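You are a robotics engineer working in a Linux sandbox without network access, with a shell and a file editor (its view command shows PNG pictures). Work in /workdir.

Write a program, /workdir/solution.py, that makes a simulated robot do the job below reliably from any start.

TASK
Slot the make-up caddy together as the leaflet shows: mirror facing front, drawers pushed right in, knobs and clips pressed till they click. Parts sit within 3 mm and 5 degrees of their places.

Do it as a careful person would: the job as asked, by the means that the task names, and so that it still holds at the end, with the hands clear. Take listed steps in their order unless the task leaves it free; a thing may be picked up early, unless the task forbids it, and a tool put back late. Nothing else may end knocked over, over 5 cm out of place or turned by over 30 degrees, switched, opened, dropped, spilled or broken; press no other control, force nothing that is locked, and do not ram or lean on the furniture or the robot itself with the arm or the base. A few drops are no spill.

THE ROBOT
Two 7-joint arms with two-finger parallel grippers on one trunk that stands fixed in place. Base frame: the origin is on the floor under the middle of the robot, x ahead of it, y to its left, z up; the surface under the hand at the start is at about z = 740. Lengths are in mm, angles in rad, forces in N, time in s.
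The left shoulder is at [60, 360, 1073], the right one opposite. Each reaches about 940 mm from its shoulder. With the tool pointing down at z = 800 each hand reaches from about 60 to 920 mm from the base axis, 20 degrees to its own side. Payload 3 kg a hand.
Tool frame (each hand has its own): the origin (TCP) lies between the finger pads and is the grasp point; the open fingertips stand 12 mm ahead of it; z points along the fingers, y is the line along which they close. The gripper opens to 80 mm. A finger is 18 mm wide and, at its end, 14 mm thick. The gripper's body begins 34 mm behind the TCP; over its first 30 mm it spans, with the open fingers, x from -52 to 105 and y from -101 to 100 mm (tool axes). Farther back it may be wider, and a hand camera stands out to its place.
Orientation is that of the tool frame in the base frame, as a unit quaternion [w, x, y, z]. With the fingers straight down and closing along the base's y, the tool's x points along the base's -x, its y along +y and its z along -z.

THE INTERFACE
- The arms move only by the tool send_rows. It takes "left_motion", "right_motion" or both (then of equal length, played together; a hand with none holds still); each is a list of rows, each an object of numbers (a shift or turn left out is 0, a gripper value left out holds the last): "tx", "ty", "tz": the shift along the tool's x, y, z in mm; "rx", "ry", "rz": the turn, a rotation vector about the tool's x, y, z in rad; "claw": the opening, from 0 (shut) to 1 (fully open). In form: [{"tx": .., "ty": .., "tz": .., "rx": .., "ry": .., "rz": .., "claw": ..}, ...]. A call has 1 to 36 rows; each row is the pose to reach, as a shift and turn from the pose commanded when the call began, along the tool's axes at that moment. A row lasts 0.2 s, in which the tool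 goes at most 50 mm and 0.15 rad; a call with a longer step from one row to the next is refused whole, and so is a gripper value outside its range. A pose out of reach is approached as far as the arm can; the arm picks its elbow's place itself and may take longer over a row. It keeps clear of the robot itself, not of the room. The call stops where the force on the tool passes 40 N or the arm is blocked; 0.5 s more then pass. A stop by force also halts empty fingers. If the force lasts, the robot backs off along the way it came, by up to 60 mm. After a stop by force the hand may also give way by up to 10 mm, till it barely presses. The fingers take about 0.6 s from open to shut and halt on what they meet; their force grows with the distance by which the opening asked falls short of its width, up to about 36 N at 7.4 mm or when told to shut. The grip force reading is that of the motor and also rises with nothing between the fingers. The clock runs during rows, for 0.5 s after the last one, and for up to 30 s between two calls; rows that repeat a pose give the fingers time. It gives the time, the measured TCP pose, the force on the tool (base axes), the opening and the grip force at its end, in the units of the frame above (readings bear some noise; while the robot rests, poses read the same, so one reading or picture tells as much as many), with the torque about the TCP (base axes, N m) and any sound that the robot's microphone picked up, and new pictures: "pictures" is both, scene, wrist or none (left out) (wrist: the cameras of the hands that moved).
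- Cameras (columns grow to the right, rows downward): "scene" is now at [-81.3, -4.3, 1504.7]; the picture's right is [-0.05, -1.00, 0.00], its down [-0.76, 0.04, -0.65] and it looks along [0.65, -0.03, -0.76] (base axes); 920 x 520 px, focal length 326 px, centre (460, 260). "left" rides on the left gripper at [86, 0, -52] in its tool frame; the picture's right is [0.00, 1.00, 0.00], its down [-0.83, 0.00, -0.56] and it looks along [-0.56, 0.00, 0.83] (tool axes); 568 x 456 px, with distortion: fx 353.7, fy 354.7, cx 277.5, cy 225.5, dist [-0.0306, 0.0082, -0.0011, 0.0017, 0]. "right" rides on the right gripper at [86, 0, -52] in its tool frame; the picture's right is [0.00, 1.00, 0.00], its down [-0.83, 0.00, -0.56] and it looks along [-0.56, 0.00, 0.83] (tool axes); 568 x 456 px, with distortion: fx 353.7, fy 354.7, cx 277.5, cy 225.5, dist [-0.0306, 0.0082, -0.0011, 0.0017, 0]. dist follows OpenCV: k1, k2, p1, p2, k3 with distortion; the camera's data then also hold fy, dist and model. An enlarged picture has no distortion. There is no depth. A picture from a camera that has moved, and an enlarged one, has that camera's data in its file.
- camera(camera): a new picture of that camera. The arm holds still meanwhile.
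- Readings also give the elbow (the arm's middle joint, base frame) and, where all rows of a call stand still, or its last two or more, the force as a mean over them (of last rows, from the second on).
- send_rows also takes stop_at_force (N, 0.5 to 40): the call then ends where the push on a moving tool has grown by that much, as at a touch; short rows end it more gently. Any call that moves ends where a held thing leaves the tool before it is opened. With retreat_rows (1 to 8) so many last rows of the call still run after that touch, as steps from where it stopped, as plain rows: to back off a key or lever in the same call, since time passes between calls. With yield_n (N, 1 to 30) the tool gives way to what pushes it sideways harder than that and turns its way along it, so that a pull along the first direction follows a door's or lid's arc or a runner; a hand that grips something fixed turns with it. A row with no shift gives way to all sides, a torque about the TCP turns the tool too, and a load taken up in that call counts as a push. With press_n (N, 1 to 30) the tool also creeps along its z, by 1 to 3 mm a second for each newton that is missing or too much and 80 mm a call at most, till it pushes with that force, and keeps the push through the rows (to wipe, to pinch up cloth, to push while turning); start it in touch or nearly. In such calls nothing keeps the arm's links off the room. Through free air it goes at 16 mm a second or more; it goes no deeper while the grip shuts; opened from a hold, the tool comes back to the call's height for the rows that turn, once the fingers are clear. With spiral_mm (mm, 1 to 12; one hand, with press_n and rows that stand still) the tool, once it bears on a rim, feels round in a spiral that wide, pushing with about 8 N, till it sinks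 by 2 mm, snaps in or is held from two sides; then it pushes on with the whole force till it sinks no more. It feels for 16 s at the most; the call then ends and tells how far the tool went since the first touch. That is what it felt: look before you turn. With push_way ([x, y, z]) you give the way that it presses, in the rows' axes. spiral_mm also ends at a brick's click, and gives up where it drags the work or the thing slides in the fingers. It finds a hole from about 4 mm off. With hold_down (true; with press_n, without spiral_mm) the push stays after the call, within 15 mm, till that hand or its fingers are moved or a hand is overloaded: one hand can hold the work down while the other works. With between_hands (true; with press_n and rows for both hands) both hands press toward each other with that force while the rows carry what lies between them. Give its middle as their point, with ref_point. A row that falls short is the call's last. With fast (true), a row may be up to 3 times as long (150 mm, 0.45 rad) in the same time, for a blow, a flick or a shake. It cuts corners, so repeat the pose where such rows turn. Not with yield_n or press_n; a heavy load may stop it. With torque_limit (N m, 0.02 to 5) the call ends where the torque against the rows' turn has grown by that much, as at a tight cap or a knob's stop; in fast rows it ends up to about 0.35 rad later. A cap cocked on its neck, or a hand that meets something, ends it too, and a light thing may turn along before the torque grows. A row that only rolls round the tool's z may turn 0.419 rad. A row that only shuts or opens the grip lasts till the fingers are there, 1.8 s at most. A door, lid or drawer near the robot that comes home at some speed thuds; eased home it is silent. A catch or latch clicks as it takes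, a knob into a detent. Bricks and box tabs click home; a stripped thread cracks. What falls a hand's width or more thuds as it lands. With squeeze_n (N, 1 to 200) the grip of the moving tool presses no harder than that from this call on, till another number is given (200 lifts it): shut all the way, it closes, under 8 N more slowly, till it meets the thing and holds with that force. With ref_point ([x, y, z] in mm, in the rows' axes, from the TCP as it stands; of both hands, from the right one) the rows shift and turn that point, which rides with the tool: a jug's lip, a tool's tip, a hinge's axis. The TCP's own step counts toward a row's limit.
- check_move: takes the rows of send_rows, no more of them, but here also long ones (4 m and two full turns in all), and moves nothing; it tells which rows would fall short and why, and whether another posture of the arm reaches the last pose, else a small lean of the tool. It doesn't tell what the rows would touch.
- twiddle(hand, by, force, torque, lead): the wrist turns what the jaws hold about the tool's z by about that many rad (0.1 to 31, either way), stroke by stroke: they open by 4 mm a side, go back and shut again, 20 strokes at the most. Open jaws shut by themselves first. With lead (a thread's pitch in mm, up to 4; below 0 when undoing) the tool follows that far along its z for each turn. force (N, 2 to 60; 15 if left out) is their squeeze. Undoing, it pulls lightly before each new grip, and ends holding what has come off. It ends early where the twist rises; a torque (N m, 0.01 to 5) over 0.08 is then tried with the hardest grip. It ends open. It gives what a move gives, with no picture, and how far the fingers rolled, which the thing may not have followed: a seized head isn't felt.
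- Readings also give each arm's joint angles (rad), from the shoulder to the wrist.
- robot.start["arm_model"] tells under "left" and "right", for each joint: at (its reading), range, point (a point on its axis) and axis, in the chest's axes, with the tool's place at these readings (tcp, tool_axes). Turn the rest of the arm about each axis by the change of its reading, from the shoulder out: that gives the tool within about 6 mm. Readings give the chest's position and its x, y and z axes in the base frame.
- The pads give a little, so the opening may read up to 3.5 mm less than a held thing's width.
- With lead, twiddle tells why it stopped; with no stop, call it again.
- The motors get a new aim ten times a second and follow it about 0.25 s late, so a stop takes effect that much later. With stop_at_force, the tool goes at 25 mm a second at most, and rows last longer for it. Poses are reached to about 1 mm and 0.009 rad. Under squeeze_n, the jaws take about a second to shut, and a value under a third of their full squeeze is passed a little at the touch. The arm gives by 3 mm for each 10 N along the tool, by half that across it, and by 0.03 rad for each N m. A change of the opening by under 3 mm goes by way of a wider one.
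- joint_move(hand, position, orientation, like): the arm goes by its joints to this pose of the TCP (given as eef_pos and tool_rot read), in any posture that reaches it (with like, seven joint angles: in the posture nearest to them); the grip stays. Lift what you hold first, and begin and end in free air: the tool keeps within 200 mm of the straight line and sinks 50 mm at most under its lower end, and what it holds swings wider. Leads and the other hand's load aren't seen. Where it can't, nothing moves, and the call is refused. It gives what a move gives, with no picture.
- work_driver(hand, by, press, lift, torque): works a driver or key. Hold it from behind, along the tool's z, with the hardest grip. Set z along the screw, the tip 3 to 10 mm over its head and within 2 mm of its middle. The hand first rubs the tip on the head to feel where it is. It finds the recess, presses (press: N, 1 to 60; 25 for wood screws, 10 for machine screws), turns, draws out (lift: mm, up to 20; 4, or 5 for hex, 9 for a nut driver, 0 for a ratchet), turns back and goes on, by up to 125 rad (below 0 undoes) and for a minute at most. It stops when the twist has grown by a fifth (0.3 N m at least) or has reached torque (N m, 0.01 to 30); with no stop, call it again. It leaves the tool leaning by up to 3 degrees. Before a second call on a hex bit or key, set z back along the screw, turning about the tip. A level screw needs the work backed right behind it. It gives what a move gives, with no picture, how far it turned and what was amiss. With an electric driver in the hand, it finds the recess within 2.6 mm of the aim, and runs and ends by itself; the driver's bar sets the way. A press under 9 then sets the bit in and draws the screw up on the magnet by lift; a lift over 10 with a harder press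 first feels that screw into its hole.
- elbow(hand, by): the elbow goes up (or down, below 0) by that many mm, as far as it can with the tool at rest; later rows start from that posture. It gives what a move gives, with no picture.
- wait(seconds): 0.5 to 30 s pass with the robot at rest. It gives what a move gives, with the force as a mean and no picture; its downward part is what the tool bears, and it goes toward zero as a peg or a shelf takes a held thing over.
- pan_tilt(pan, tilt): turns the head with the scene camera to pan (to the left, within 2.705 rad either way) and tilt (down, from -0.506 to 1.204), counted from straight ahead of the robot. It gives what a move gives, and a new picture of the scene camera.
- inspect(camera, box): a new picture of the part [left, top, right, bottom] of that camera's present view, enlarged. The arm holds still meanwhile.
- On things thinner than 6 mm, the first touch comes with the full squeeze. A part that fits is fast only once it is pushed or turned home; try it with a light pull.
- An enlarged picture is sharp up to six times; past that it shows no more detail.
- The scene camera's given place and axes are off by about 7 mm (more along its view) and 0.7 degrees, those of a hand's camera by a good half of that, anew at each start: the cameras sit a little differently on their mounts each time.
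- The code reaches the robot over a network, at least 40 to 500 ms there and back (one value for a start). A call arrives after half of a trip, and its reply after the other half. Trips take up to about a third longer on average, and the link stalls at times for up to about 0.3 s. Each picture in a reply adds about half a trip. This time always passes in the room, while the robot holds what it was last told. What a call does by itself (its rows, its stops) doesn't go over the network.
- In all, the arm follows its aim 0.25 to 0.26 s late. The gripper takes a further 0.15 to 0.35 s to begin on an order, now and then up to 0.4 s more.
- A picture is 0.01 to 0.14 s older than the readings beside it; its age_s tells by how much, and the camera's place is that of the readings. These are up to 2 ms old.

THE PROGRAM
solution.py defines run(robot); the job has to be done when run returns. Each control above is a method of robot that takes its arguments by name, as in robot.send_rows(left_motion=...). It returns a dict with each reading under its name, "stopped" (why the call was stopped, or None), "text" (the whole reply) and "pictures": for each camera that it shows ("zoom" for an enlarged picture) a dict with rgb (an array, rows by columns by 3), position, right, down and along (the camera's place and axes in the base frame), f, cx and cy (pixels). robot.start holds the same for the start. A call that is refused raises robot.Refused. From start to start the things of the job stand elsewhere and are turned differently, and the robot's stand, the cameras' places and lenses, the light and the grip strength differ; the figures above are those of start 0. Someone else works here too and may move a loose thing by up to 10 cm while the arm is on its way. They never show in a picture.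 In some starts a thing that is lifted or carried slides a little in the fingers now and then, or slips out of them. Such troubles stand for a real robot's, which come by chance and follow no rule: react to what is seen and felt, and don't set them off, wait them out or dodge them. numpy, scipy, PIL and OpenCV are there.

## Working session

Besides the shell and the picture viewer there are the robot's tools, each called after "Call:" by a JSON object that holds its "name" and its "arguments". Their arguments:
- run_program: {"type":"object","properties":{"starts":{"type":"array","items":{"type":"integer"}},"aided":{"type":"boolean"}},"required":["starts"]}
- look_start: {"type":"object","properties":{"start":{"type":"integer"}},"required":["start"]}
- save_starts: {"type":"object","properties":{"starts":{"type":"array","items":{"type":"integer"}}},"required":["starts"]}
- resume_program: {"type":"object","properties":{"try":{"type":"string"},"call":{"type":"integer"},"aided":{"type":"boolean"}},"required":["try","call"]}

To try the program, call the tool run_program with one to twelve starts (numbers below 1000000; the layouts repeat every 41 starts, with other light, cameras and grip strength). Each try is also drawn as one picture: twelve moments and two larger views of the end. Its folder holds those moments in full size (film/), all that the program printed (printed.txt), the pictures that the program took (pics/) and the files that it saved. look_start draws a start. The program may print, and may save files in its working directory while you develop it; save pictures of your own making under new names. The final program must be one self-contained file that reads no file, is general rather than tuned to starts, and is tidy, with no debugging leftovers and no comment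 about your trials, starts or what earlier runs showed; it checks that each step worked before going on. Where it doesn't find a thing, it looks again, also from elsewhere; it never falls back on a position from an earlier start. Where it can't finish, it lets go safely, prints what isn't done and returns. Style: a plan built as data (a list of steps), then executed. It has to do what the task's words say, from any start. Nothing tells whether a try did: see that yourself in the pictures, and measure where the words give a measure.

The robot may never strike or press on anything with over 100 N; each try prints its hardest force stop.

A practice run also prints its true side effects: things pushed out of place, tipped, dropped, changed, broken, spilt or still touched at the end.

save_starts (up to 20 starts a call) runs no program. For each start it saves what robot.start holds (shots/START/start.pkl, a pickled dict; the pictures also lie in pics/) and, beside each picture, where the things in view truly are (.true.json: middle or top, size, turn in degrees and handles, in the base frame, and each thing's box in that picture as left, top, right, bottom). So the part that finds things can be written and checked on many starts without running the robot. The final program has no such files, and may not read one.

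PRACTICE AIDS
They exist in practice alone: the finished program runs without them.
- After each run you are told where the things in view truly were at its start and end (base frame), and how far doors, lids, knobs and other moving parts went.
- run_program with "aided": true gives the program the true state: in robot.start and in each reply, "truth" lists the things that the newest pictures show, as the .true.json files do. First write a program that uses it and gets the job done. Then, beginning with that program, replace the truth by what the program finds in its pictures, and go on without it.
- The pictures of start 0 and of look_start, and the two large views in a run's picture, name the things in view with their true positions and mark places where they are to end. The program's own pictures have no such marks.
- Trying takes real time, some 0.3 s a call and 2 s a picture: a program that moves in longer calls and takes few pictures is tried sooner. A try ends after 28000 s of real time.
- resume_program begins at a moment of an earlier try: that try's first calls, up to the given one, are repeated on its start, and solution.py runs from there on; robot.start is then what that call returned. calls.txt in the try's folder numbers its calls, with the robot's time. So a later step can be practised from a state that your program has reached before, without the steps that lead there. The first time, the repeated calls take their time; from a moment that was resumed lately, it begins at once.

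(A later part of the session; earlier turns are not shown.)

```bash
cd /workdir && wc -l src/*.py && ls && ls runs 2>/dev/null | tail -30
```

```text
   122 src/10_frames.py
   375 src/20_shapes.py
   394 src/30_vision.py
   273 src/40_arms.py
   259 src/50_bench.py
   107 src/60_survey.py
   163 src/70_take.py
   142 src/72_regrasp.py
    63 src/75_turn.py
   186 src/77_room.py
   292 src/80_set.py
   179 src/90_plan.py
  2555 total
dev
pics
runs
shots
solution.py
src
src_bak_2000
src_bak_2100
src_bak_2130
src_bak_2300
start0
022_start13
022_start3
022_start4
022_start5
022_start6
022_start7
022_start8
022_start9
023_start10
023_start13
023_start14
023_start2
023_start23
023_start29
023_start3
023_start4
023_start5
023_start7
023_start8
023_start9
024_start10
024_start11
024_start12
024_start13
024_start3
024_start4
024_start5
024_start7
024_start8
024_start9
```

```bash
cd /workdir && cat src/10_frames.py src/20_shapes.py
```

```text
"""Slots the make-up caddy together with two arms.

Every part has a small solid model. The models are fitted to the edges in the
camera pictures, and the same models tell which grasps, views and paths are free.
Lengths are in mm, forces in N, and angles in degrees unless they are joint angles.
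The caddy's frame has x to the right as seen from its front, y to its rear and
z = 0 on top of its base.
"""
import copy
import itertools
from contextlib import contextmanager
from dataclasses import dataclass, replace
from functools import lru_cache, reduce

import cv2
import numpy as np
from scipy.optimize import least_squares
from scipy.spatial.transform import Rotation


class Trouble(Exception):
    """A step did not go as planned."""


class Refusal(Trouble):
    """The robot would not make a move."""


class NoWay(Trouble):
    """No free way to a place is known."""


class Missing(Trouble):
    """A thing is nowhere to be seen."""


# ---------------------------------------------------------------------- frames

def frame(x=0., y=0., z=0., rx=0., ry=0., rz=0.):
    """A 4x4 pose, turned about the fixed x, y and z axes in that order."""
    pose = np.eye(4)
    pose[:3, :3] = Rotation.from_euler('xyz', [rx, ry, rz], degrees=True).as_matrix()
    pose[:3, 3] = x, y, z
    return pose


def unit(v):
    v = np.asarray(v, float)
    return v / np.maximum(np.linalg.norm(v, axis=-1, keepdims=True), 1e-12)


def aim(origin, z_axis, y_axis):
    """The pose at origin with the given z axis, and its y axis nearest to the given one."""
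    z = unit(z_axis)
    x = unit(np.cross(y_axis, z))
    pose = np.eye(4)
    pose[:3] = np.column_stack([x, np.cross(z, x), z, origin])
    return pose


def inv(pose):
    return np.linalg.inv(pose)


def place(pose, points):
    """Points of a frame (or of each of several frames) in the frame's parent."""
    points = np.asarray(points, float)
    placed = pose[..., :3, :3].reshape(-1, 3) @ points.reshape(-1, 3).T + pose[..., :3, 3].reshape(-1, 1)
    return np.moveaxis(placed.reshape(*pose.shape[:-2], 3, *points.shape[:-1]), pose.ndim - 2, -1)


def twist(step):
    """The pose (or poses) for a shift and a rotation vector in degrees."""
    step = np.asarray(step, float)
    pose = np.broadcast_to(np.eye(4), step.shape[:-1] + (4, 4)).copy()
    pose[..., :3, :3] = Rotation.from_rotvec(step[..., 3:], degrees=True).as_matrix()
    pose[..., :3, 3] = step[..., :3]
    return pose


def untwist(pose):
    turn = Rotation.from_matrix(pose[..., :3, :3]).as_rotvec(degrees=True)
    return np.concatenate([pose[..., :3, 3], turn], axis=-1)


def gap(a, b):
    """Distance and angle between two poses."""
    step = untwist(inv(a) @ b)
    return np.linalg.norm(step[:3]), np.linalg.norm(step[3:])


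def between(a, b, mm, degrees=10.):
    """Poses on the straight way from a (left out) to b, in steps of at most that size."""
    length, angle = gap(a, b)
    count = int(max(1, np.ceil(length / mm), np.ceil(angle / degrees)))
    return a @ twist(np.arange(1, count + 1)[:, None] / count * untwist(inv(a) @ b))


def shifted(pose, by):
    """The pose moved along its parent's axes."""
    return frame(*by) @ pose


def raised(pose, by):
    return shifted(pose, (0, 0, by))


def heading(pose):
    return np.degrees(np.arctan2(pose[1, 0], pose[0, 0]))


def levelled(pose, z):
    return frame(*pose[:2, 3], z, rz=heading(pose))


def backed(tool, by):
    """The tool's pose drawn back along its fingers."""
    return tool @ frame(z=-by)


def padded(points, margin):
    return np.vstack([points + margin * step for step in np.r_[np.eye(3), -np.eye(3)]])


# ---------------------------------------------------------------------- solids

def rectangle(x0, x1, y0, y1, cut=0.):
    """The corners of a rectangle, anticlockwise; cut takes that much off each corner."""
    if not cut:
        return [(x0, y0), (x1, y0), (x1, y1), (x0, y1)]
    return [(x0, y0 + cut), (x0 + cut, y0), (x1 - cut, y0), (x1, y0 + cut),
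            (x1, y1 - cut), (x1 - cut, y1), (x0 + cut, y1), (x0, y1 - cut)]


def rounded(x0, x1, y0, y1, radius):
    corners = [(x1 - radius, y1 - radius), (x0 + radius, y1 - radius),
               (x0 + radius, y0 + radius), (x1 - radius, y0 + radius)]
    return [(x + radius * np.cos(a), y + radius * np.sin(a)) for k, (x, y) in enumerate(corners)
            for a in np.radians(90 * k + np.linspace(0, 90, 5))]


def spaced(a, b, step):
    """Points spread evenly between a and b, half a step off both."""
    count = max(1, int(round(np.linalg.norm(np.subtract(b, a)) / step)))
    return np.add(a, (np.arange(count)[:, None] + .5) / count * np.subtract(b, a))


def thinned(items, most):
    return items[np.linspace(0, len(items) - 1, min(most, len(items))).astype(int)]


class Outline:
    """A polygon (anticlockwise) with holes, and a map of the distance to it."""
    CELL = .25

    def __init__(self, outer, holes=()):
        self.loops = [np.array(outer, float)] + [np.array(hole, float)[::-1] for hole in holes]
        self.low, self.high = self.loops[0].min(0), self.loops[0].max(0)
        self.map = None
        self.plain = not holes and len(outer) == 4 and all(
            (np.isin(corner, [self.low, self.high])).all() for corner in self.loops[0])
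        if not self.plain:
            columns, rows = np.ceil((self.high - self.low + 20) / self.CELL).astype(int)
            inside = np.zeros((rows, columns), np.uint8)
            cv2.fillPoly(inside, [np.int32((loop - self.low + 10) / self.CELL * 16) for loop in self.loops],
                         1, shift=4)
            within = cv2.distanceTransform(inside, cv2.DIST_L2, 5)
            without = cv2.distanceTransform(1 - inside, cv2.DIST_L2, 5)
            self.map = (without - within + inside) * self.CELL

    def distance(self, xy):
        if self.plain:
            return box_distance(*np.moveaxis(np.maximum(self.low - xy, xy - self.high), -1, 0))
        near = np.clip(xy, self.low - 9, self.high + 9)
        cell = ((near - self.low + 10) / self.CELL + .5).astype(int)
        value, beyond = self.map[cell[..., 1], cell[..., 0]], box_distance(*np.moveaxis(abs(xy - near), -1, 0))
        return np.where(beyond > 0, np.sqrt(value ** 2 + beyond ** 2 + 18 * beyond), value)

    def sides(self):
        """Each side's two ends, its outward normal and that of the side before it."""
        for loop in self.loops:
            ends = np.roll(loop, -1, 0)
            normals = unit((ends - loop)[:, ::-1] * [1, -1])
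            yield from zip(loop, ends, normals, np.roll(normals, 1, 0))


def box_distance(a, b):
    """Signed distance to a box, from how far a point lies outside it along two axes."""
    return np.sqrt(np.maximum(a, 0) ** 2 + np.maximum(b, 0) ** 2) + np.minimum(np.maximum(a, b), 0)


def edge(a, b, one, other, hollow=False):
    """Samples of an edge: place, direction, the two faces' normals, is it sharp, is it hollow."""
    rest = np.r_[unit(np.subtract(b, a)), one, other, np.dot(one, other) < .8 or one is other, hollow]
    return [np.r_[point, rest] for point in spaced(a, b, 2.5)]


class Prism:
    """An outline drawn out along the z axis of the given pose."""

    def __init__(self, outer, z0, z1, holes=(), pose=np.eye(4)):
        self.outline, self.z0, self.z1 = Outline(outer, holes), z0, z1
        self.pose, self.back = pose, inv(pose)
        self.low, self.high = np.r_[self.outline.low, z0], np.r_[self.outline.high, z1]

    def distance(self, local):
        along = np.maximum(self.z0 - local[..., 2], local[..., 2] - self.z1)
        return box_distance(self.outline.distance(local[..., :2]), along)

    def edges(self):
        rows = []
        for a, b, normal, before in self.outline.sides():
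            for z, face in ((self.z0, (0, 0, -1)), (self.z1, (0, 0, 1))):
                rows += edge((*a, z), (*b, z), (*normal, 0), face)
            hollow = before[0] * normal[1] < before[1] * normal[0]
            rows += edge((*a, self.z0), (*a, self.z1), (*normal, 0), (*before, 0), hollow)
        return rows

    def skin(self, step):
        rim = np.vstack([np.vstack([a, spaced(a, b, step)]) for a, b, _, _ in self.outline.sides()])
        grid = np.stack(np.meshgrid(*[spaced([a], [b], step)[:, 0] for a, b in
                                      zip(self.outline.low, self.outline.high)]), -1).reshape(-1, 2)
        grid = grid[self.outline.distance(grid) < 0]
        levels = np.linspace(self.z0, self.z1, int(np.ceil((self.z1 - self.z0) / step)) + 1)
        layers = [(rim, z) for z in levels] + [(grid, self.z0), (grid, self.z1)]
        return np.vstack([np.c_[xy, np.full(len(xy), z)] for xy, z in layers])


class Turned:
    """A profile of (radius, z), from the bottom up, spun about the z axis."""
    pose = back = np.eye(4)

    def __init__(self, profile):
        self.profile = np.array(profile, float)
        self.outline = Outline(np.vstack([self.profile, self.profile[::-1] * [-1, 1]]))
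        (radius, z1), z0 = self.outline.high, self.outline.low[1]
        self.low, self.high = np.array([-radius, -radius, z0]), np.array([radius, radius, z1])

    def distance(self, local):
        return self.outline.distance(np.stack([np.hypot(local[..., 0], local[..., 1]), local[..., 2]], -1))

    def edges(self):
        def spun(rz, angle):
            return np.array([rz[0] * np.cos(angle), rz[0] * np.sin(angle), rz[1]])
        rows, half = [], np.pi / 20
        for a, b, normal, before in list(self.outline.sides())[:len(self.profile)]:
            hollow = before[0] * normal[1] < before[1] * normal[0]
            for angle in np.arange(20) * 2 * half:
                rows += edge(spun(a / [np.cos(half), 1], angle - half), spun(a / [np.cos(half), 1], angle + half),
                             spun(normal, angle), spun(before, angle), hollow)
                if b[0] > 0 and abs(normal[0]) > .3:
                    rows += edge(spun(a, angle), spun(b, angle), spun(normal, angle - half), spun(normal, angle + half))
        return rows

    def skin(self, step):
        rz = np.vstack([self.profile] + [spaced(a, b, step) for a, b in zip(self.profile, self.profile[1:])])
        return np.vstack([np.c_[rz[:, :1] * [np.cos(a), np.sin(a)], rz[:, 1]] for a in np.arange(12) * np.pi / 6])


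class Balls:
    pose = back = np.eye(4)

    def __init__(self, centres, radii):
        self.centres, self.radii = centres, radii
        self.low, self.high = (centres - radii[:, None]).min(0), (centres + radii[:, None]).max(0)

    def distance(self, local):
        x, y, z = np.moveaxis(local, -1, 0).copy()
        return reduce(np.minimum, (np.sqrt((x - a) ** 2 + (y - b) ** 2 + (z - c) ** 2) - radius
                                   for (a, b, c), radius in zip(self.centres, self.radii)))


UPRIGHT = frame(rx=90)      # lays an outline into the x-z plane; its z is then the part's -y


def block(x0, x1, y0, y1, z0, z1):
    return Prism(rectangle(x0, x1, y0, y1), z0, z1)


def board(outline, thickness=5.):
    return Prism(outline, -thickness / 2, thickness / 2, pose=UPRIGHT)


def marking(loop, z, pose=np.eye(4)):
    """The edges (anticlockwise) of something drawn on, or cut into, a face that looks along the pose's z."""
    face = pose[:3, 2]
    corners = place(pose, [(*xy, z) for xy in loop])
    return np.array([row for a, b in zip(corners, np.roll(corners, -1, 0)) for row in edge(a, b, face, face)])


def flush(edges, solids):
    """Which of the edges don't show, since one of the solids carries one of their faces on."""
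    def filled(one, other):
        points = edges[:, :3] + .6 * (one * edges[:, 6:9] + other * edges[:, 9:12])
        return np.any([np.zeros(len(edges))] + [solid.distance(place(solid.back, points)) < 0 for solid in solids], 0)
    return (filled(1, -1) | filled(-1, 1)) & ~filled(1, 1)


class Shape:
    """The solids that make up one rigid thing. rests are the poses in which it lies over a spot on the table.
    flip is the axis about which half a turn changes nothing but the place of its mark, if it has one."""

    def __init__(self, colour, solids, rests=(), mark=None, flip=None, step=4.):
        self.colour, self.solids, self.rests, self.mark = colour, solids, rests, mark
        corners = np.vstack([place(s.pose, list(itertools.product(*zip(s.low, s.high)))) for s in solids])
        self.low, self.high = corners.min(0), corners.max(0)
        self.middle, self.size = (self.low + self.high) / 2, np.linalg.norm(self.high - self.low)
        self.flip = frame(*self.middle, **{'r' + flip: 180}) @ frame(*-self.middle) if flip else np.eye(4)
        self.edges, self.skin = np.zeros((0, 14)), None
        if step:
            self.skin = np.vstack([place(s.pose, s.skin(step)) for s in solids])
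        if colour:
            tables = [] if mark is None else [mark]
            for solid in solids:
                table = np.array(solid.edges())
                table[:, :12] = (table[:, :12].reshape(-1, 4, 3) @ solid.pose[:3, :3].T).reshape(-1, 12)
                table[:, :3] += solid.pose[:3, 3]
                tables.append(table[~flush(table, [other for other in solids if other is not solid])])
            self.edges = np.vstack(tables)

    def standing(self, attitude):
        """The pose, turned as that one is, in which the shape stands on the level z = 0 over the origin."""
        turned = frame(*-place(attitude, self.middle)) @ attitude
        return raised(turned, -place(turned, self.skin)[:, 2].min())

    def nearness(self, points, within):
        """The distance from each point to the shape, capped at within."""
        result = np.full(len(points), float(within))
        near = np.flatnonzero(((points > self.low - within) & (points < self.high + within)).all(1))
        for solid in self.solids if len(near) else ():
            result[near] = np.minimum(result[near], solid.distance(place(solid.back, points[near])))
        return result

    def screening(self, points, eye):
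        """How far before each point an eye at that place meets the shape; 0 where it sees the point."""
        result = np.zeros(len(points))
        for solid in self.solids:
            start = place(solid.back, points)
            way = unit(place(solid.back, eye) - start) + 1e-9
            a, b = (solid.low - start) / way, (solid.high - start) / way
            enter = np.maximum(np.minimum(a, b).max(1), 0)
            leave = np.minimum(np.maximum(a, b).min(1), np.linalg.norm(place(solid.back, eye) - start, axis=1))
            crossing = np.flatnonzero(leave > enter + .3)
            for cross in (crossing[k:k + 1000] for k in range(0, len(crossing), 1000)):
                along = enter[cross, None] + (leave - enter)[cross, None] * np.linspace(.02, .98, 24)
                depth = solid.distance(start[cross, None] + along[..., None] * way[cross, None])
                result[cross] = np.maximum(result[cross], (along * (depth < -.2)).max(1))
        return result


class Body:
    """A shape somewhere in the room, by itself or riding on a parent."""

    def __init__(self, name, shape, pose=None, parent=None):
        self.name, self.shape, self.parent, self.local = name, shape, parent, pose
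        self.last_seen, self.clicked = None, False

    @property
    def pose(self):
        return self.local if self.parent is None else self.parent.pose @ self.local

    @pose.setter
    def pose(self, pose):
        self.local = pose if self.parent is None else inv(self.parent.pose) @ pose

    @property
    def known(self):
        return self.local is not None and getattr(self.parent, 'known', True)

    @property
    def middle(self):
        return place(self.pose, self.shape.middle)

    @property
    def points(self):
        return place(self.pose, thinned(self.shape.skin, 400))

    def ride_on(self, parent):
        pose, self.parent = self.pose, parent
        self.pose = pose

    def lose(self):
        if self.known:
            self.last_seen = self.pose
        self.parent = self.local = None


def room_for(points, poses, obstacles, within):
    """How near the points, carried to each of the poses, come to the obstacles, up to within."""
    reach = np.linalg.norm(points, axis=1).max() + within
    result = np.full(len(poses), float(within))
    for body in obstacles:
        local = inv(body.pose) @ poses
        near = np.flatnonzero(body.shape.nearness(local[:, :3, 3], reach) < reach)
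        if len(near):
            found = body.shape.nearness(place(local[near], points).reshape(-1, 3), within)
            result[near] = np.minimum(result[near], found.reshape(len(near), -1).min(1))
    return result


# ---------------------------------------------------------------------- the kit

def tab(x0, x1):
    return [(x0, 0), (x0, -5), (x0 + 1.5, -7.5), (x1 - 1.5, -7.5), (x1, -5), (x1, 0)]


def notch(x, mouth, end, half=2.9):
    """A notch with a flared mouth, as met on the way anticlockwise round a board."""
    s = 1 if end < mouth else -1
    side = [(half + 2, mouth), (half, mouth - 4 * s), (half, end)]
    return [(x + s * dx, z) for dx, z in side] + [(x - s * dx, z) for dx, z in side[::-1]]


FLAT = [frame(z=2.5, rx=90), frame(z=2.5, rx=-90)]      # how a board lies


def post_wall(rail_side):
    outline = [(-58, 0), *tab(-36, 24), (58, 0), (58, 87), (56, 89), *notch(47, 89, 42), (33.6, 89),
               (29.8, 125), (29.8, 159), (28.3, 160.5), *notch(20, 160.5, 138), (11.3, 160.5), (9.8, 159),
               (9.8, 125), (6, 89), (-24, 89), (-24, 93.5), (-25.5, 95.8), (-42.5, 95.8), (-44, 93.5),
               (-44, 89), (-56, 89), (-58, 87)]
    rail = block(-50, 42, *sorted([2.5 * rail_side, 7.5 * rail_side]), 38.8, 43.8)
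    return Shape('white', [board(outline), rail], FLAT)


def pocket_board(top_line, notch_top):
    return Shape('pink', [board([(-36, 0), *tab(-26, 14), *notch(26, 0, notch_top), (36, 0), *top_line])], FLAT)


def arch(half, shoulder, top):
    return [(half * np.cos(a), shoulder + (top - shoulder) * np.sin(a)) for a in np.linspace(0, np.pi, 17)]


ARROW = [(10, -15), (-10, -15), (-10, -33), (-25, -33), (0, -55), (25, -33), (10, -33)]
BASE = Shape('white', [block(-126, 126, -64, 64, -12, 0)], [frame(z=12)], marking(ARROW, 0), 'z')
RIGHT_POST_WALL, LEFT_POST_WALL = post_wall(1), post_wall(-1)
SIDE_WALL = Shape('white', [board([
    (-58, 0), *tab(-36, 24), (58, 0), (58, 80), (55, 84), *notch(47, 84, 41.5), (35, 84), (25, 80.5),
    (4.9, 67), *notch(0, 66, 31.5)[1:-1], (-4.9, 64), (-20, 58),
    (-41.1, 48), *notch(-46, 46, 21.5)[1:-1], (-50.9, 45), (-55, 45), (-58, 42)])], FLAT)
BACK_BOARD = Shape('pink', [board([
    (-123.5, 0), *[p for x in (-113.5, -48.5, 48.5, 113.5) for p in notch(x, 0, 42.5)],
    (123.5, 0), (123.5, 81), (120.5, 84), (-120.5, 84), (-123.5, 81)])], FLAT)
DIVIDER = pocket_board([(36, 61), (33, 64), (-36, 64)], 32.4)
POCKET_FRONT = pocket_board([(36, 41), (33, 44), (9.5, 44), (1, 37), (-13.5, 37), (-21.5, 44), (-36, 44)], 22.4)
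SHELF = Shape('pink', [Prism(rectangle(-45.5, 45.5, -47.5, 47.5), 0, 5,
                             [rounded(8, 33, -22, 22, 3), rounded(-33, -8, -22, 22, 3)])],
              [frame(z=16), frame()], flip='y')
WINDOW_BOARD = Shape('white', [Prism(
    [(-60, -50.75), (60, -50.75), (60, 11), (45.5, 11), (45.5, 50.75), (-45.5, 50.75), (-45.5, 11), (-60, 11)], 0, 5,
    [rounded(-27, 27, -29, 31, 3), rectangle(45.7, 51.3, -37.3, -16.7), rectangle(-51.3, -45.7, -37.3, -16.7)])],
    [frame(z=16), frame()], flip='y')
DRAWER = Shape('purple', [Prism(rectangle(-45, 45, -50, 50), 0, 37, [rectangle(-41.5, 41.5, -45, 46.5)]),
                          block(-41.5, 41.5, -45, 46.5, 0, 3)],
               [frame(), frame(z=37, rx=180), frame(z=45, ry=90), frame(z=50, rx=90)], marking(rectangle(-3, 3, 15.5, 21.5), 50, UPRIGHT), 'z')
MIRROR = Shape('purple', [board([
    (-42.3, 7), (-35.3, 0), (35.3, 0), (42.3, 7), (42.3, 26), (56, 26), (56, 38), (42.3, 38),
    *arch(42.3, 46, 74), (-42.3, 38), (-56, 38), (-56, 26), (-42.3, 26)])],
    FLAT, marking([(-36, 16.5), (36, 16.5), *arch(36, 45, 67)], 3, UPRIGHT), 'z')
KNOB_ON_ITS_SIDE = frame(z=6.5, ry=88)
KNOB = Shape('brass', [Turned([(1.3, -6), (2.2, -4.5), (2.2, 0), (6, 0), (6, 1), (3, 1.2), (3, 6.5), (7, 9),
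                               (7, 14.5), (5.5, 16)])], [frame(z=22), frame(z=16, rx=180), KNOB_ON_ITS_SIDE], step=2)
CLIP = Shape('brass', [block(-12.5, 12.5, -5, 5, 0, 12.5)], [frame(), frame(z=5, rx=90)],
             marking(rectangle(-10.3, 10.3, -2.8, 2.8), 0, frame(rx=180)), 'x', step=2)
CUP_MOUTH = rounded(-21.7, 21.7, -16.7, 16.7, 4)
CUP = Shape('teal', [Prism(rounded(-24, 24, -19, 19, 6), 0, 100)],
            [frame(), frame(z=19, rx=90), frame(z=24, ry=90)], marking(CUP_MOUTH, 100), 'x')
CUP_BERTH = Shape(None, [block(-36, 36, -31, 31, 0, 112)], step=0)      # the cup tips easily


def rack(length, width):
    return Shape('brown', [block(-length / 2, length / 2, -width / 2, width / 2, 0, 22)], step=8)


STAND = Shape('brown', [block(-54, 54, -123, 123, 0, 3)], step=8)

# The racks are screwed down together. Their frame lies on the table under the back board,
# with x away from the robot. Each rack is listed with the parts that stand in it.
RACKS = [
    ('wall rack', rack(134, 160), frame(-215, 250), [
        ('right post wall', RIGHT_POST_WALL, frame(0, -63, 13.5)), ('left post wall', LEFT_POST_WALL, frame(0, -21, 13.5)),
        ('right side wall', SIDE_WALL, frame(0, 21, 13.5)), ('left side wall', SIDE_WALL, frame(0, 63, 13.5))]),
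    ('pocket rack', rack(126, 194), frame(-47, 267), [
        ('right pocket front', POCKET_FRONT, frame(-45, -48, 13.5, rz=-90)),
        ('left pocket front', POCKET_FRONT, frame(-45, 48, 13.5, rz=90)),
        ('right divider', DIVIDER, frame(0, -48, 13.5, rz=-90)), ('left divider', DIVIDER, frame(0, 48, 13.5, rz=90)),
        ('mirror', MIRROR, frame(44, 0, 6, rz=-90))]),
    ('back rack', rack(80, 270), frame(-22, 0), [('back board', BACK_BOARD, frame(22, 0, 6, rz=-90))]),
    ('stand', STAND, frame(-67, -284), [])]

# What the hands keep away from, in the racks' frame.
SURROUNDINGS = [
    ('table', block(-580, 400, -490, 1500, -60, 0)),
    ('room wall', block(-900, 600, -700, -478, -700, 1200)),
    ('leaflet', Prism([(24, 0), (400, 0), (400, 260), (173, 260)], -1200, 260, pose=UPRIGHT)),
    ('other things', block(-330, 400, 545, 1500, 0, 90))]
WORK_AREA = (-575, 20), (-485, 520)
```

```bash
cd /workdir && cat src/30_vision.py
```

```text
# ---------------------------------------------------------------------- seeing

# log(red / green) and log(blue / green) of each material
TINTS = {'white': (.04, .03), 'table': (.13, -.32), 'pink': (.40, .06), 'purple': (.16, .34),
         'teal': (-.55, -.10), 'brown': (.40, -.52), 'brass': (.22, -.75)}
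DIRECTIONS = 8
MARK_CONTRAST = .25
VIEW_PLAY = (.25, .25, .25, .04, .04, .04)


class View:
    """An undistorted picture with its camera's pose (x right, y down, z ahead)."""

    def __init__(self, picture, pose, screens=(), cast=(0, 0)):
        self.pose, self.screens = pose, screens
        self.focal, self.centre = picture['f'], np.array([picture['cx'], picture['cy']])
        self.rgb = picture['rgb']
        self.image = cv2.GaussianBlur(self.rgb.astype(np.float32), (0, 0), .9)
        self.size = np.array(self.image.shape[1::-1])
        logs = np.log(self.image + 2)
        self.tint = logs[..., [0, 2]] - logs[..., [1]] - np.float32(cast)
        self.material = np.argmin([((self.tint - np.float32(t)) ** 2).sum(-1) for t in TINTS.values()], 0)
        self.edge_maps = {}

    def project(self, points):
        """Pixels and depths of points in the room."""
        local = place(inv(self.pose), points)
        depth = np.maximum(local[..., 2], 1.)
        return local[..., :2] / depth[..., None] * self.focal + self.centre, depth

    def holds(self, pixels, border=4):
        return ((pixels >= border) & (pixels < self.size - border)).all(-1)

    def look_up(self, image, pixels, *layer):
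        cell = np.clip(pixels + .5, 0, self.size - 1).astype(int)
        return image[(*layer, cell[..., 1], cell[..., 0])]

    def on_level(self, pixels, z):
        """Where the rays through the pixels meet the level z."""
        flat = (np.asarray(pixels, float) - self.centre) / self.focal
        rays = np.concatenate([flat, np.ones_like(flat[..., :1])], -1) @ self.pose[:3, :3].T
        return self.pose[:3, 3] + rays * (z - self.pose[2, 3]) / np.minimum(rays[..., 2:], -1e-3)

    def mask(self, colour):
        glint = (self.image[..., :2].min(-1) > 235) & (colour == 'brass')
        return (self.material == list(TINTS).index(colour)) & (self.image.max(-1) > 22) | glint

    def edge_map(self, colour):
        """For each direction, how many pixels it is to the next such edge beside that colour."""
        if colour not in self.edge_maps:
            logs = np.log(self.image + 25)
            dx, dy = (np.int16(cv2.Sobel(logs, cv2.CV_32F, *d) * 250) for d in ((1, 0), (0, 1)))
            edges = (cv2.Canny(dx, dy, 22, 45, L2gradient=True) > 0) & (
                cv2.dilate(np.uint8(self.mask(colour)), np.ones((7, 7))) > 0)
            dx, dy = np.float32(dx), np.float32(dy)
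            across = np.arctan2(2 * (dx * dy).sum(-1), (dx * dx - dy * dy).sum(-1)) / (2 * np.pi) * DIRECTIONS
            off = [abs((across - k + DIRECTIONS / 2) % DIRECTIONS - DIRECTIONS / 2) for k in range(DIRECTIONS)]
            self.edge_maps[colour] = np.stack([
                cv2.distanceTransform(np.uint8(~(edges & (o < 1))), cv2.DIST_L2, 3) for o in off])
        return self.edge_maps[colour]

    def across(self, points, directions):
        """Pixels, depths, and the normals in the picture, of edge samples."""
        pixels, depth = self.project(points)
        along = unit(self.project(points + directions * .1)[0] - pixels)
        return pixels, depth, along[:, ::-1] * [-1, 1]

    def nearest_edge(self, pixels, normals, reach):
        """How far along its normal each pixel's likeliest edge is, and how clear it is (0 to 1)."""
        steps = np.arange(-np.ceil(reach) - 1.5, np.ceil(reach) + 1.6, .5)
        profile = 0
        for aside in (-1.5, 0, 1.5):
            at = np.float32((pixels + aside * normals[:, ::-1] * [1, -1])[:, None] + steps[:, None] * normals[:, None])
            profile = profile + cv2.remap(self.image, at, None, cv2.INTER_CUBIC, borderMode=cv2.BORDER_REPLICATE) / 3
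        slope = np.linalg.norm(profile[:, 2:] - profile[:, :-2], axis=2)
        slope /= .02 * profile.mean((1, 2))[:, None] + 1.2
        before, here, after, steps = slope[:, :-2], slope[:, 1:-1], slope[:, 2:], steps[2:-2]
        clear = here ** 2 / (here ** 2 + 1) * ((here >= before) & (here >= after) & (here > .5))
        best = (np.arange(len(pixels)), (clear * here ** .25 * np.exp(-(steps / reach) ** 2)).argmax(1))
        bend = np.minimum(before[best] - 2 * here[best] + after[best], -1e-6)
        return steps[best[1]] + .25 * np.clip((before[best] - after[best]) / bend, -2, 2), clear[best]

    def unhidden(self, points, scene):
        seen = self.holds(self.project(points)[0])
        return seen & ~hidden_from(self.pose[:3, 3], points, [*scene, *self.screens], seen)

    def edges_of(self, bodies, scene):
        """Places and directions of the bodies' edges that the picture should show."""
        found = []
        for body in bodies:
            table, pose = body.shape.edges, body.pose
            sight = unit(place(inv(pose), self.pose[:3, 3]) - table[:, :3])
            least, most = np.sort([(table[:, k:k + 3] * sight).sum(1) for k in (6, 9)], 0)
            shown = np.where(table[:, 12] > 0, most > .18, (most > 0) & (least <= 0))
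            shown &= ((least > 0) | (table[:, 13] == 0)) & (abs((table[:, 3:6] * sight).sum(1)) < .95)
            found.append(np.c_[place(pose, table[shown, :3]), table[shown, 3:6] @ pose[:3, :3].T])
        found = np.vstack(found)
        found = found[self.unhidden(found[:, :3], scene)]
        return found[:, :3], found[:, 3:]

    def skin_of(self, bodies, scene):
        """Points on the bodies that the picture should show, and the number of each one's material."""
        points = [body.points for body in bodies]
        kinds = np.repeat([list(TINTS).index(body.shape.colour) for body in bodies], [len(p) for p in points])
        seen = self.unhidden(np.vstack(points), scene)
        return np.vstack(points)[seen], kinds[seen]


def hidden_from(eye, points, bodies, asked=True):
    hidden = np.zeros(len(points), bool)
    for body in bodies:
        rest, back = np.flatnonzero(asked & ~hidden), inv(body.pose)
        if len(rest):
            hidden[rest] = body.shape.screening(place(back, points[rest]), place(back, eye)) > 0
    return hidden


class Guess:
    """Bodies that move as one with the first, and how far off (mm, degrees) they may be along an anchor's axes."""

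    def __init__(self, bodies, spread, anchor=None):
        self.bodies, self.spread = bodies, np.array(spread, float)
        self.anchor = frame(*bodies[0].middle) if anchor is None else anchor
        self.first = [body.pose for body in bodies]
        self.step, self.support, self.seen = np.zeros(6), 0., 0

    def motion(self, step):
        return self.anchor @ twist(step) @ inv(self.anchor)

    def settle_at(self, step):
        self.step = step
        for body, pose in zip(self.bodies, self.first):
            body.pose = self.motion(step) @ pose


def search(guess, views, scene, tries=600, rounds=6):
    """Moves a guess to where edges and colours match best within its spread, and returns that match."""
    clues = []
    for view in views:
        points, directions = (thinned(part, 220) for part in view.edges_of(guess.bodies, scene))
        if len(points) > 5:
            normals = view.across(points, directions)[2]
            kinds = np.round(np.arctan2(normals[:, 1], normals[:, 0]) / np.pi * DIRECTIONS).astype(int) % DIRECTIONS
            skin, materials = (thinned(part, 80) for part in view.skin_of(guess.bodies, scene))
            maps = [view.edge_map(colour) for colour in {body.shape.colour for body in guess.bodies}]
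            clues.append((view, points, kinds, np.bincount(kinds)[kinds] ** -.5, np.min(maps, 0), skin, materials))
    if not clues:
        return 0.

    def match(steps, tolerance):
        motions, total = guess.motion(steps) @ inv(guess.motion(guess.step)), 0
        for view, points, kinds, weights, edge_map, skin, materials in clues:
            pixels, depth = view.project(place(motions, points))
            off = view.look_up(edge_map, pixels, kinds) / np.maximum(tolerance * view.focal / depth, 1.2)
            total = total + np.where(view.holds(pixels), 1 / (1 + off ** 2), .3) @ weights / weights.sum()
            if len(skin):
                total += .4 * (view.look_up(view.material, view.project(place(motions, skin))[0]) == materials).mean(1)
        return total / len(clues) - .004 * ((steps / guess.spread) ** 2).sum(1)

    dice = np.random.default_rng(0)
    best, spread = guess.step[None], guess.spread
    tolerance = max(.35 * spread[:3].max(), .6)
    for _ in range(rounds):
        steps = np.vstack([best, best[dice.integers(len(best), size=tries)] + dice.normal(size=(tries, 6)) * spread])
        scores = match(steps, tolerance)
        best = steps[np.argsort(-scores)[:tries // 30]]
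        spread, tolerance = spread * .55, max(tolerance * .6, .4)
    guess.settle_at(best[0])
    return scores.max()


def refine(guesses, views, scene):
    """Fits the guesses to the edges in all views at once; each view may be a little off as well."""
    spreads = np.array([guess.spread for guess in guesses] + [VIEW_PLAY] * len(views))
    state = np.array([guess.step for guess in guesses] + [np.zeros(6)] * len(views))
    first = [view.pose for view in views]

    def pull(gradient, points, pose):
        turn = np.cross(points - pose[:3, 3], gradient) * np.radians(1)
        return np.c_[gradient @ pose[:3, :3], turn @ pose[:3, :3]]

    for reach in (4, 3, 2, 1.5):
        rows = []
        for (v, view), (g, guess) in itertools.product(enumerate(views), enumerate(guesses)):
            points, directions = view.edges_of(guess.bodies, scene)
            if not len(points):
                continue
            pixels, depth, normals = view.across(points, directions)
            offset, clear = view.nearest_edge(pixels, normals, reach)
            slant = ((pixels - view.centre) * normals).sum(1)
            gradient = np.c_[normals * view.focal, -slant] @ view.pose[:3, :3].T / depth[:, None]
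            jacobian = np.zeros((len(points), *state.shape))
            jacobian[:, g] = pull(gradient, points, guess.anchor @ frame(*guess.step[:3]))
            jacobian[:, len(guesses) + v] = -pull(gradient, points, view.pose)
            noise = np.hypot(.4, .15 * view.focal / depth)
            rows.append((jacobian.reshape(len(points), -1) / noise[:, None], offset / noise, clear,
                         np.full(len(points), g)))
        if not rows:
            break
        jacobian, offset, clear, owner = (np.concatenate(part) for part in zip(*rows))
        change, prior = np.zeros(state.size), spreads.ravel() ** -2.
        for slack in (reach, reach / 2, 1, 1):
            weight = .5 * clear / (1 + ((offset - jacobian @ change) / max(slack, 1)) ** 2)
            change = np.linalg.solve((jacobian.T * weight) @ jacobian + np.diag(prior),
                                     jacobian.T @ (weight * offset) - prior * state.ravel())
        state += change.reshape(state.shape)
        agrees = (clear > .3) & (abs(offset - jacobian @ change) < 2)
        for g, guess in enumerate(guesses):
            guess.settle_at(state[g])
            guess.seen = int((owner == g).sum())
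            guess.support = agrees[owner == g].sum() / max(guess.seen, 8)
        for view, pose, step in zip(views, first, state[len(guesses):]):
            view.pose = pose @ twist(step)
    for view, pose in zip(views, first):
        view.pose = pose


def fit(guesses, views, scene):
    for guess in guesses:
        search(guess, views, scene)
    refine(guesses, views, scene)
    return min(guess.support for guess in guesses)


def track(bodies, spread, widening, views, scene, anchor=None):
    """Fits bodies right where they should be, or farther off if they clearly suit the pictures better there."""
    fits = []
    for factor, bonus in ((None, .12), (1, .08), (widening, 0)):
        guess = Guess(bodies, spread * (1 if factor is None else np.array(factor)), anchor)
        (refine if factor is None else fit)([guess], views, scene)
        fits.append((guess.support + bonus, guess, guess.step))
        guess.settle_at(np.zeros(6))
        if guess.support > .78:
            break
    _, guess, step = max(fits, key=lambda result: result[0])
    guess.settle_at(step)
    return guess.support


def colour_match(view, bodies, poses):
    """How well the picture's colours suit the bodies, with the first of them at each of the poses."""
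    points = thinned(place(inv(bodies[0].pose), np.vstack([body.points for body in bodies])), 240)
    kinds = thinned(np.concatenate([[list(TINTS).index(b.shape.colour)] * len(b.points) for b in bodies]), 240)
    scores = []
    for some in np.array_split(poses, len(poses) // 2000 + 1):
        pixels = view.project(place(some, points))[0]
        scores.append(((view.look_up(view.material, pixels) == kinds) & view.holds(pixels, 0)).mean(1))
    return np.concatenate(scores)


def mark_contrast(view, body, scene):
    """How much the picture changes across the edges at which the body's mark should be; None if they don't show."""
    mark = body.shape.mark
    inward = np.cross(mark[:, 6:9], mark[:, 3:6])
    points = place(body.pose, mark[:, None, :3] + np.linspace(-1, 3, 9)[:, None] * inward[:, None])
    shown = view.unhidden(points[:, 0], scene)
    if shown.mean() < .6 or unit(view.pose[:3, 3] - points[0, 0]) @ body.pose[:3, :3] @ mark[0, 6:9] < .3:
        return None
    profiles = np.log(view.look_up(view.image, view.project(points[shown])[0]) + 10)
    return np.percentile(np.ptp(profiles, axis=1).max(1), 60)


def pixels_to(mask):
    return cv2.distanceTransform(np.uint8(~mask), cv2.DIST_L2, 3)


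class Clue:
    """What a view tells of where a thing of some colour is, given the things that are known.
    Pixels of that colour which no known thing explains are called fresh."""

    def __init__(self, view, colour, known, level):
        self.view, self.level, eye = view, level, view.pose[:3, 3]
        grid = np.stack(np.meshgrid(*[np.arange(1, size + 1, 3) for size in view.size]), -1)
        far = view.on_level(grid.reshape(-1, 2), level)
        before, alike = np.zeros(len(far)), np.zeros(len(far), np.uint8)
        for body in [*known, *view.screens]:
            found = body.shape.screening(place(inv(body.pose), far), place(inv(body.pose), eye))
            alike[found > before] = body.shape.colour in (colour, None)
            before = np.maximum(before, found)
        depth = view.project(far + unit(eye - far) * before[:, None])[1]
        self.depth, alike = (np.kron(image.reshape(grid.shape[:2]), np.ones((3, 3), np.uint8))[:view.size[1], :view.size[0]]
                             for image in (depth, alike))
        self.mask = cv2.morphologyEx(np.uint8(view.mask(colour)), cv2.MORPH_OPEN, np.ones((3, 3))) > 0
        self.fresh = self.mask & (pixels_to(alike > 0) > 2 + 1.5 * view.focal / self.depth)
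        self.to_colour, self.to_fresh = pixels_to(self.mask), pixels_to(self.fresh)
        drawn = np.zeros(self.mask.shape, np.uint8)
        points, directions = view.edges_of(known, known)
        ends = view.project(points[:, None] + directions[:, None] * [[-1.3], [1.3]])[0]
        cv2.polylines(drawn, np.int32(ends), False, 1)
        self.known_edge = pixels_to(drawn > 0) < 1.5 + .7 * view.focal / self.depth
        self.to_edge = view.edge_map(colour)

    def meet(self, points, tolerance):
        """The points' pixels, whether each is in sight, and the tolerance in pixels."""
        pixels, depth = self.view.project(points)
        shown = self.view.holds(pixels) & (depth < self.view.look_up(self.depth, pixels) + 4)
        return pixels, shown, np.maximum(tolerance * self.view.focal / depth, 1.2)

    def colour_score(self, points, tolerance):
        pixels, shown, slack = self.meet(points, tolerance)
        near, fresh = (1 / (1 + (self.view.look_up(image, pixels) / slack) ** 2) for image in (self.to_colour, self.to_fresh))
        return shown * (near + .7 * fresh - .7)

    def edge_score(self, points, ahead, tolerance):
        pixels, shown, slack = self.meet(points, tolerance)
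        along = self.view.project(ahead)[0] - pixels
        kinds = np.round(np.arctan2(along[..., 0], -along[..., 1]) / np.pi * DIRECTIONS).astype(int) % DIRECTIONS
        near = 1 / (1 + (self.view.look_up(self.to_edge, pixels, kinds) / slack) ** 2)
        return shown * ~self.view.look_up(self.known_edge, pixels) * (near - .3)

    def tally(self, body):
        """In mm2 or so: what should show of the body, how much of that has its colour,
        the fresh pixels round it, and how much of those it explains."""
        pixels, shown, slack = self.meet(body.points, .7)
        coloured = shown & (self.view.look_up(self.to_colour, pixels) < slack)
        around = self.view.project(padded(body.points, 3 + body.shape.size / 10))[0]
        hull = cv2.fillConvexPoly(np.zeros(self.mask.shape, np.uint8), cv2.convexHull(np.int32(around)), 1)
        fresh = np.argwhere(self.fresh & (hull > 0))[:, ::-1]
        if len(fresh) < 20:
            return shown.mean(), coloured.mean(), 0, 0
        explained = hidden_from(self.view.pose[:3, 3], self.view.on_level(thinned(fresh, 400), self.level - 9), [body])
        share = len(fresh) / hull.sum()
        return shown.mean(), coloured.mean(), share, share * explained.mean()


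def seek(group, views, others, spot, radius, inside, hint=None):
    """Looks for the group's first body round a spot on the table, where inside allows. With one view it is taken
    to be at rest, with more it may be in any pose. Returns how sure the find is, and the body's pose."""
    body, before, level = group[0], group[0].local, spot[2]
    shape, dice = body.shape, np.random.default_rng(len(others) + len(views))
    clues = [Clue(view, shape.colour, others, level) for view in views]
    centred = frame(*-shape.middle)
    skin = place(centred, thinned(shape.skin, 50))
    edges = thinned(shape.edges[(shape.edges[:, 12] > 0) & (shape.edges[:, 13] == 0)], 50)
    edges = place(centred, [edges[:, :3], edges[:, :3] + edges[:, 3:6] * .1])

    def score(poses, tolerance):
        return np.concatenate([score_some(poses[k:k + 1000], tolerance) for k in range(0, len(poses), 1000)])

    def score_some(poses, tolerance):
        points, (on_edges, ahead) = place(poses, skin), (place(poses, ends) for ends in edges)
        sunk = np.maximum(level - 1 - points[..., 2].min(1), 0)
        return sum(clue.colour_score(points, tolerance).mean(1) + clue.edge_score(on_edges, ahead, tolerance).mean(1)
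                   - sunk / tolerance / 5 for clue in clues)

    # Each way of lying is a height and a tilt for the shape's middle, and says which of the six axes are free.
    lying, tumbled = np.array([1, 1, 0, 0, 0, 1]), np.ones(6)
    ways = [(frame(*place(rest, shape.middle) * [0, 0, 1]) @ twist(untwist(rest) * [0, 0, 0, 1, 1, 1]), lying)
            for rest in shape.rests]
    if len(views) > 1:
        ways += [(pose, tumbled) for pose, _ in ways] + [(np.eye(4), tumbled), (None, tumbled), (None, tumbled)]
    tolerance, seeds = max(shape.size / 14, 2), []
    for pose, freedom in ways:
        spots = spot + dice.uniform((-radius, -radius, 0), (radius, radius, 1e-9), (100000, 3))
        spots[:, 2] += dice.choice([25, 100, 180], len(spots)) * dice.random(len(spots)) * freedom[2]
        spots = spots[inside(spots)] + (0 if pose is None else pose[:3, 3])
        rating = sum(clue.colour_score(spots, tolerance) for clue in clues) / len(clues)
        spots = spots[np.argsort(-12 * rating - dice.gumbel(size=len(spots)))[:1000]].repeat(4, 0)
        poses = twist(np.c_[spots, np.zeros((len(spots), 2)), dice.uniform(-180, 180, len(spots))])
        poses[:, :3, :3] = poses[:, :3, :3] @ (
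            Rotation.random(len(spots), random_state=dice).as_matrix() if pose is None else pose[:3, :3])
        poses = poses[np.argsort(-score(poses, tolerance))[:40]]
        seeds += [(pose, freedom) for pose in poses]
    poses, freedom = map(np.array, zip(*seeds))
    for shrink in .72 ** np.arange(9):
        steps = dice.normal(size=(len(poses), 24, 6)) * freedom[:, None] * np.repeat([tolerance, 14], 3) * shrink
        steps *= np.linspace(0, 1.5, 24)[:, None]
        children = twist(steps.reshape(-1, 6)).reshape(-1, 24, 4, 4)
        children[..., :3, :3] = children[..., :3, :3] @ poses[:, None, :3, :3]
        children[..., :3, 3] += poses[:, None, :3, 3]
        scores = score(children.reshape(-1, 4, 4), max(tolerance * shrink, tolerance / 5)).reshape(-1, 24)
        order = np.argsort(-scores.max(1))[:max(int(.8 * len(poses)), 40)]
        poses, freedom = children[order, scores.argmax(1)[order]], freedom[order]

    finds, tried = [], []
    hints = [] if hint is None else [(hint, tumbled)]
    for pose, free in [*hints, *zip(poses @ centred, freedom)]:
        if len(tried) == 10 or any(np.array_equal(free, kind) and np.all(np.less(gap(pose, other), (tolerance, 15)))
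                                   for other, kind in tried):
            continue
        tried.append((pose, free))
        body.pose = pose
        guess = Guess(group, np.repeat([tolerance / 3, 2.5], 3) * np.maximum(free, .02 if len(views) > 1 else .15))
        search(guess, views, others + group, tries=240, rounds=4)
        refine([guess], views, others + group)
        shown, coloured, fresh, explained = np.sum([clue.tally(body) for clue in clues], 0)
        sunk = max(-room_for(shape.skin, body.pose[None], others, 1)[0], level - body.points[:, 2].min())
        quality = (guess.support * min(coloured / max(shown, .3) + .1, 1) * min((explained + .03) / (fresh + .03) + .1, 1)
                   - free[2] * (.07 + .03 * max(sunk - 1.5, 0)))
        finds.append((quality * (guess.support * guess.seen) ** .4, quality, body.pose))
    body.local = before
    return max(finds, key=lambda find: find[0])[1:]
```

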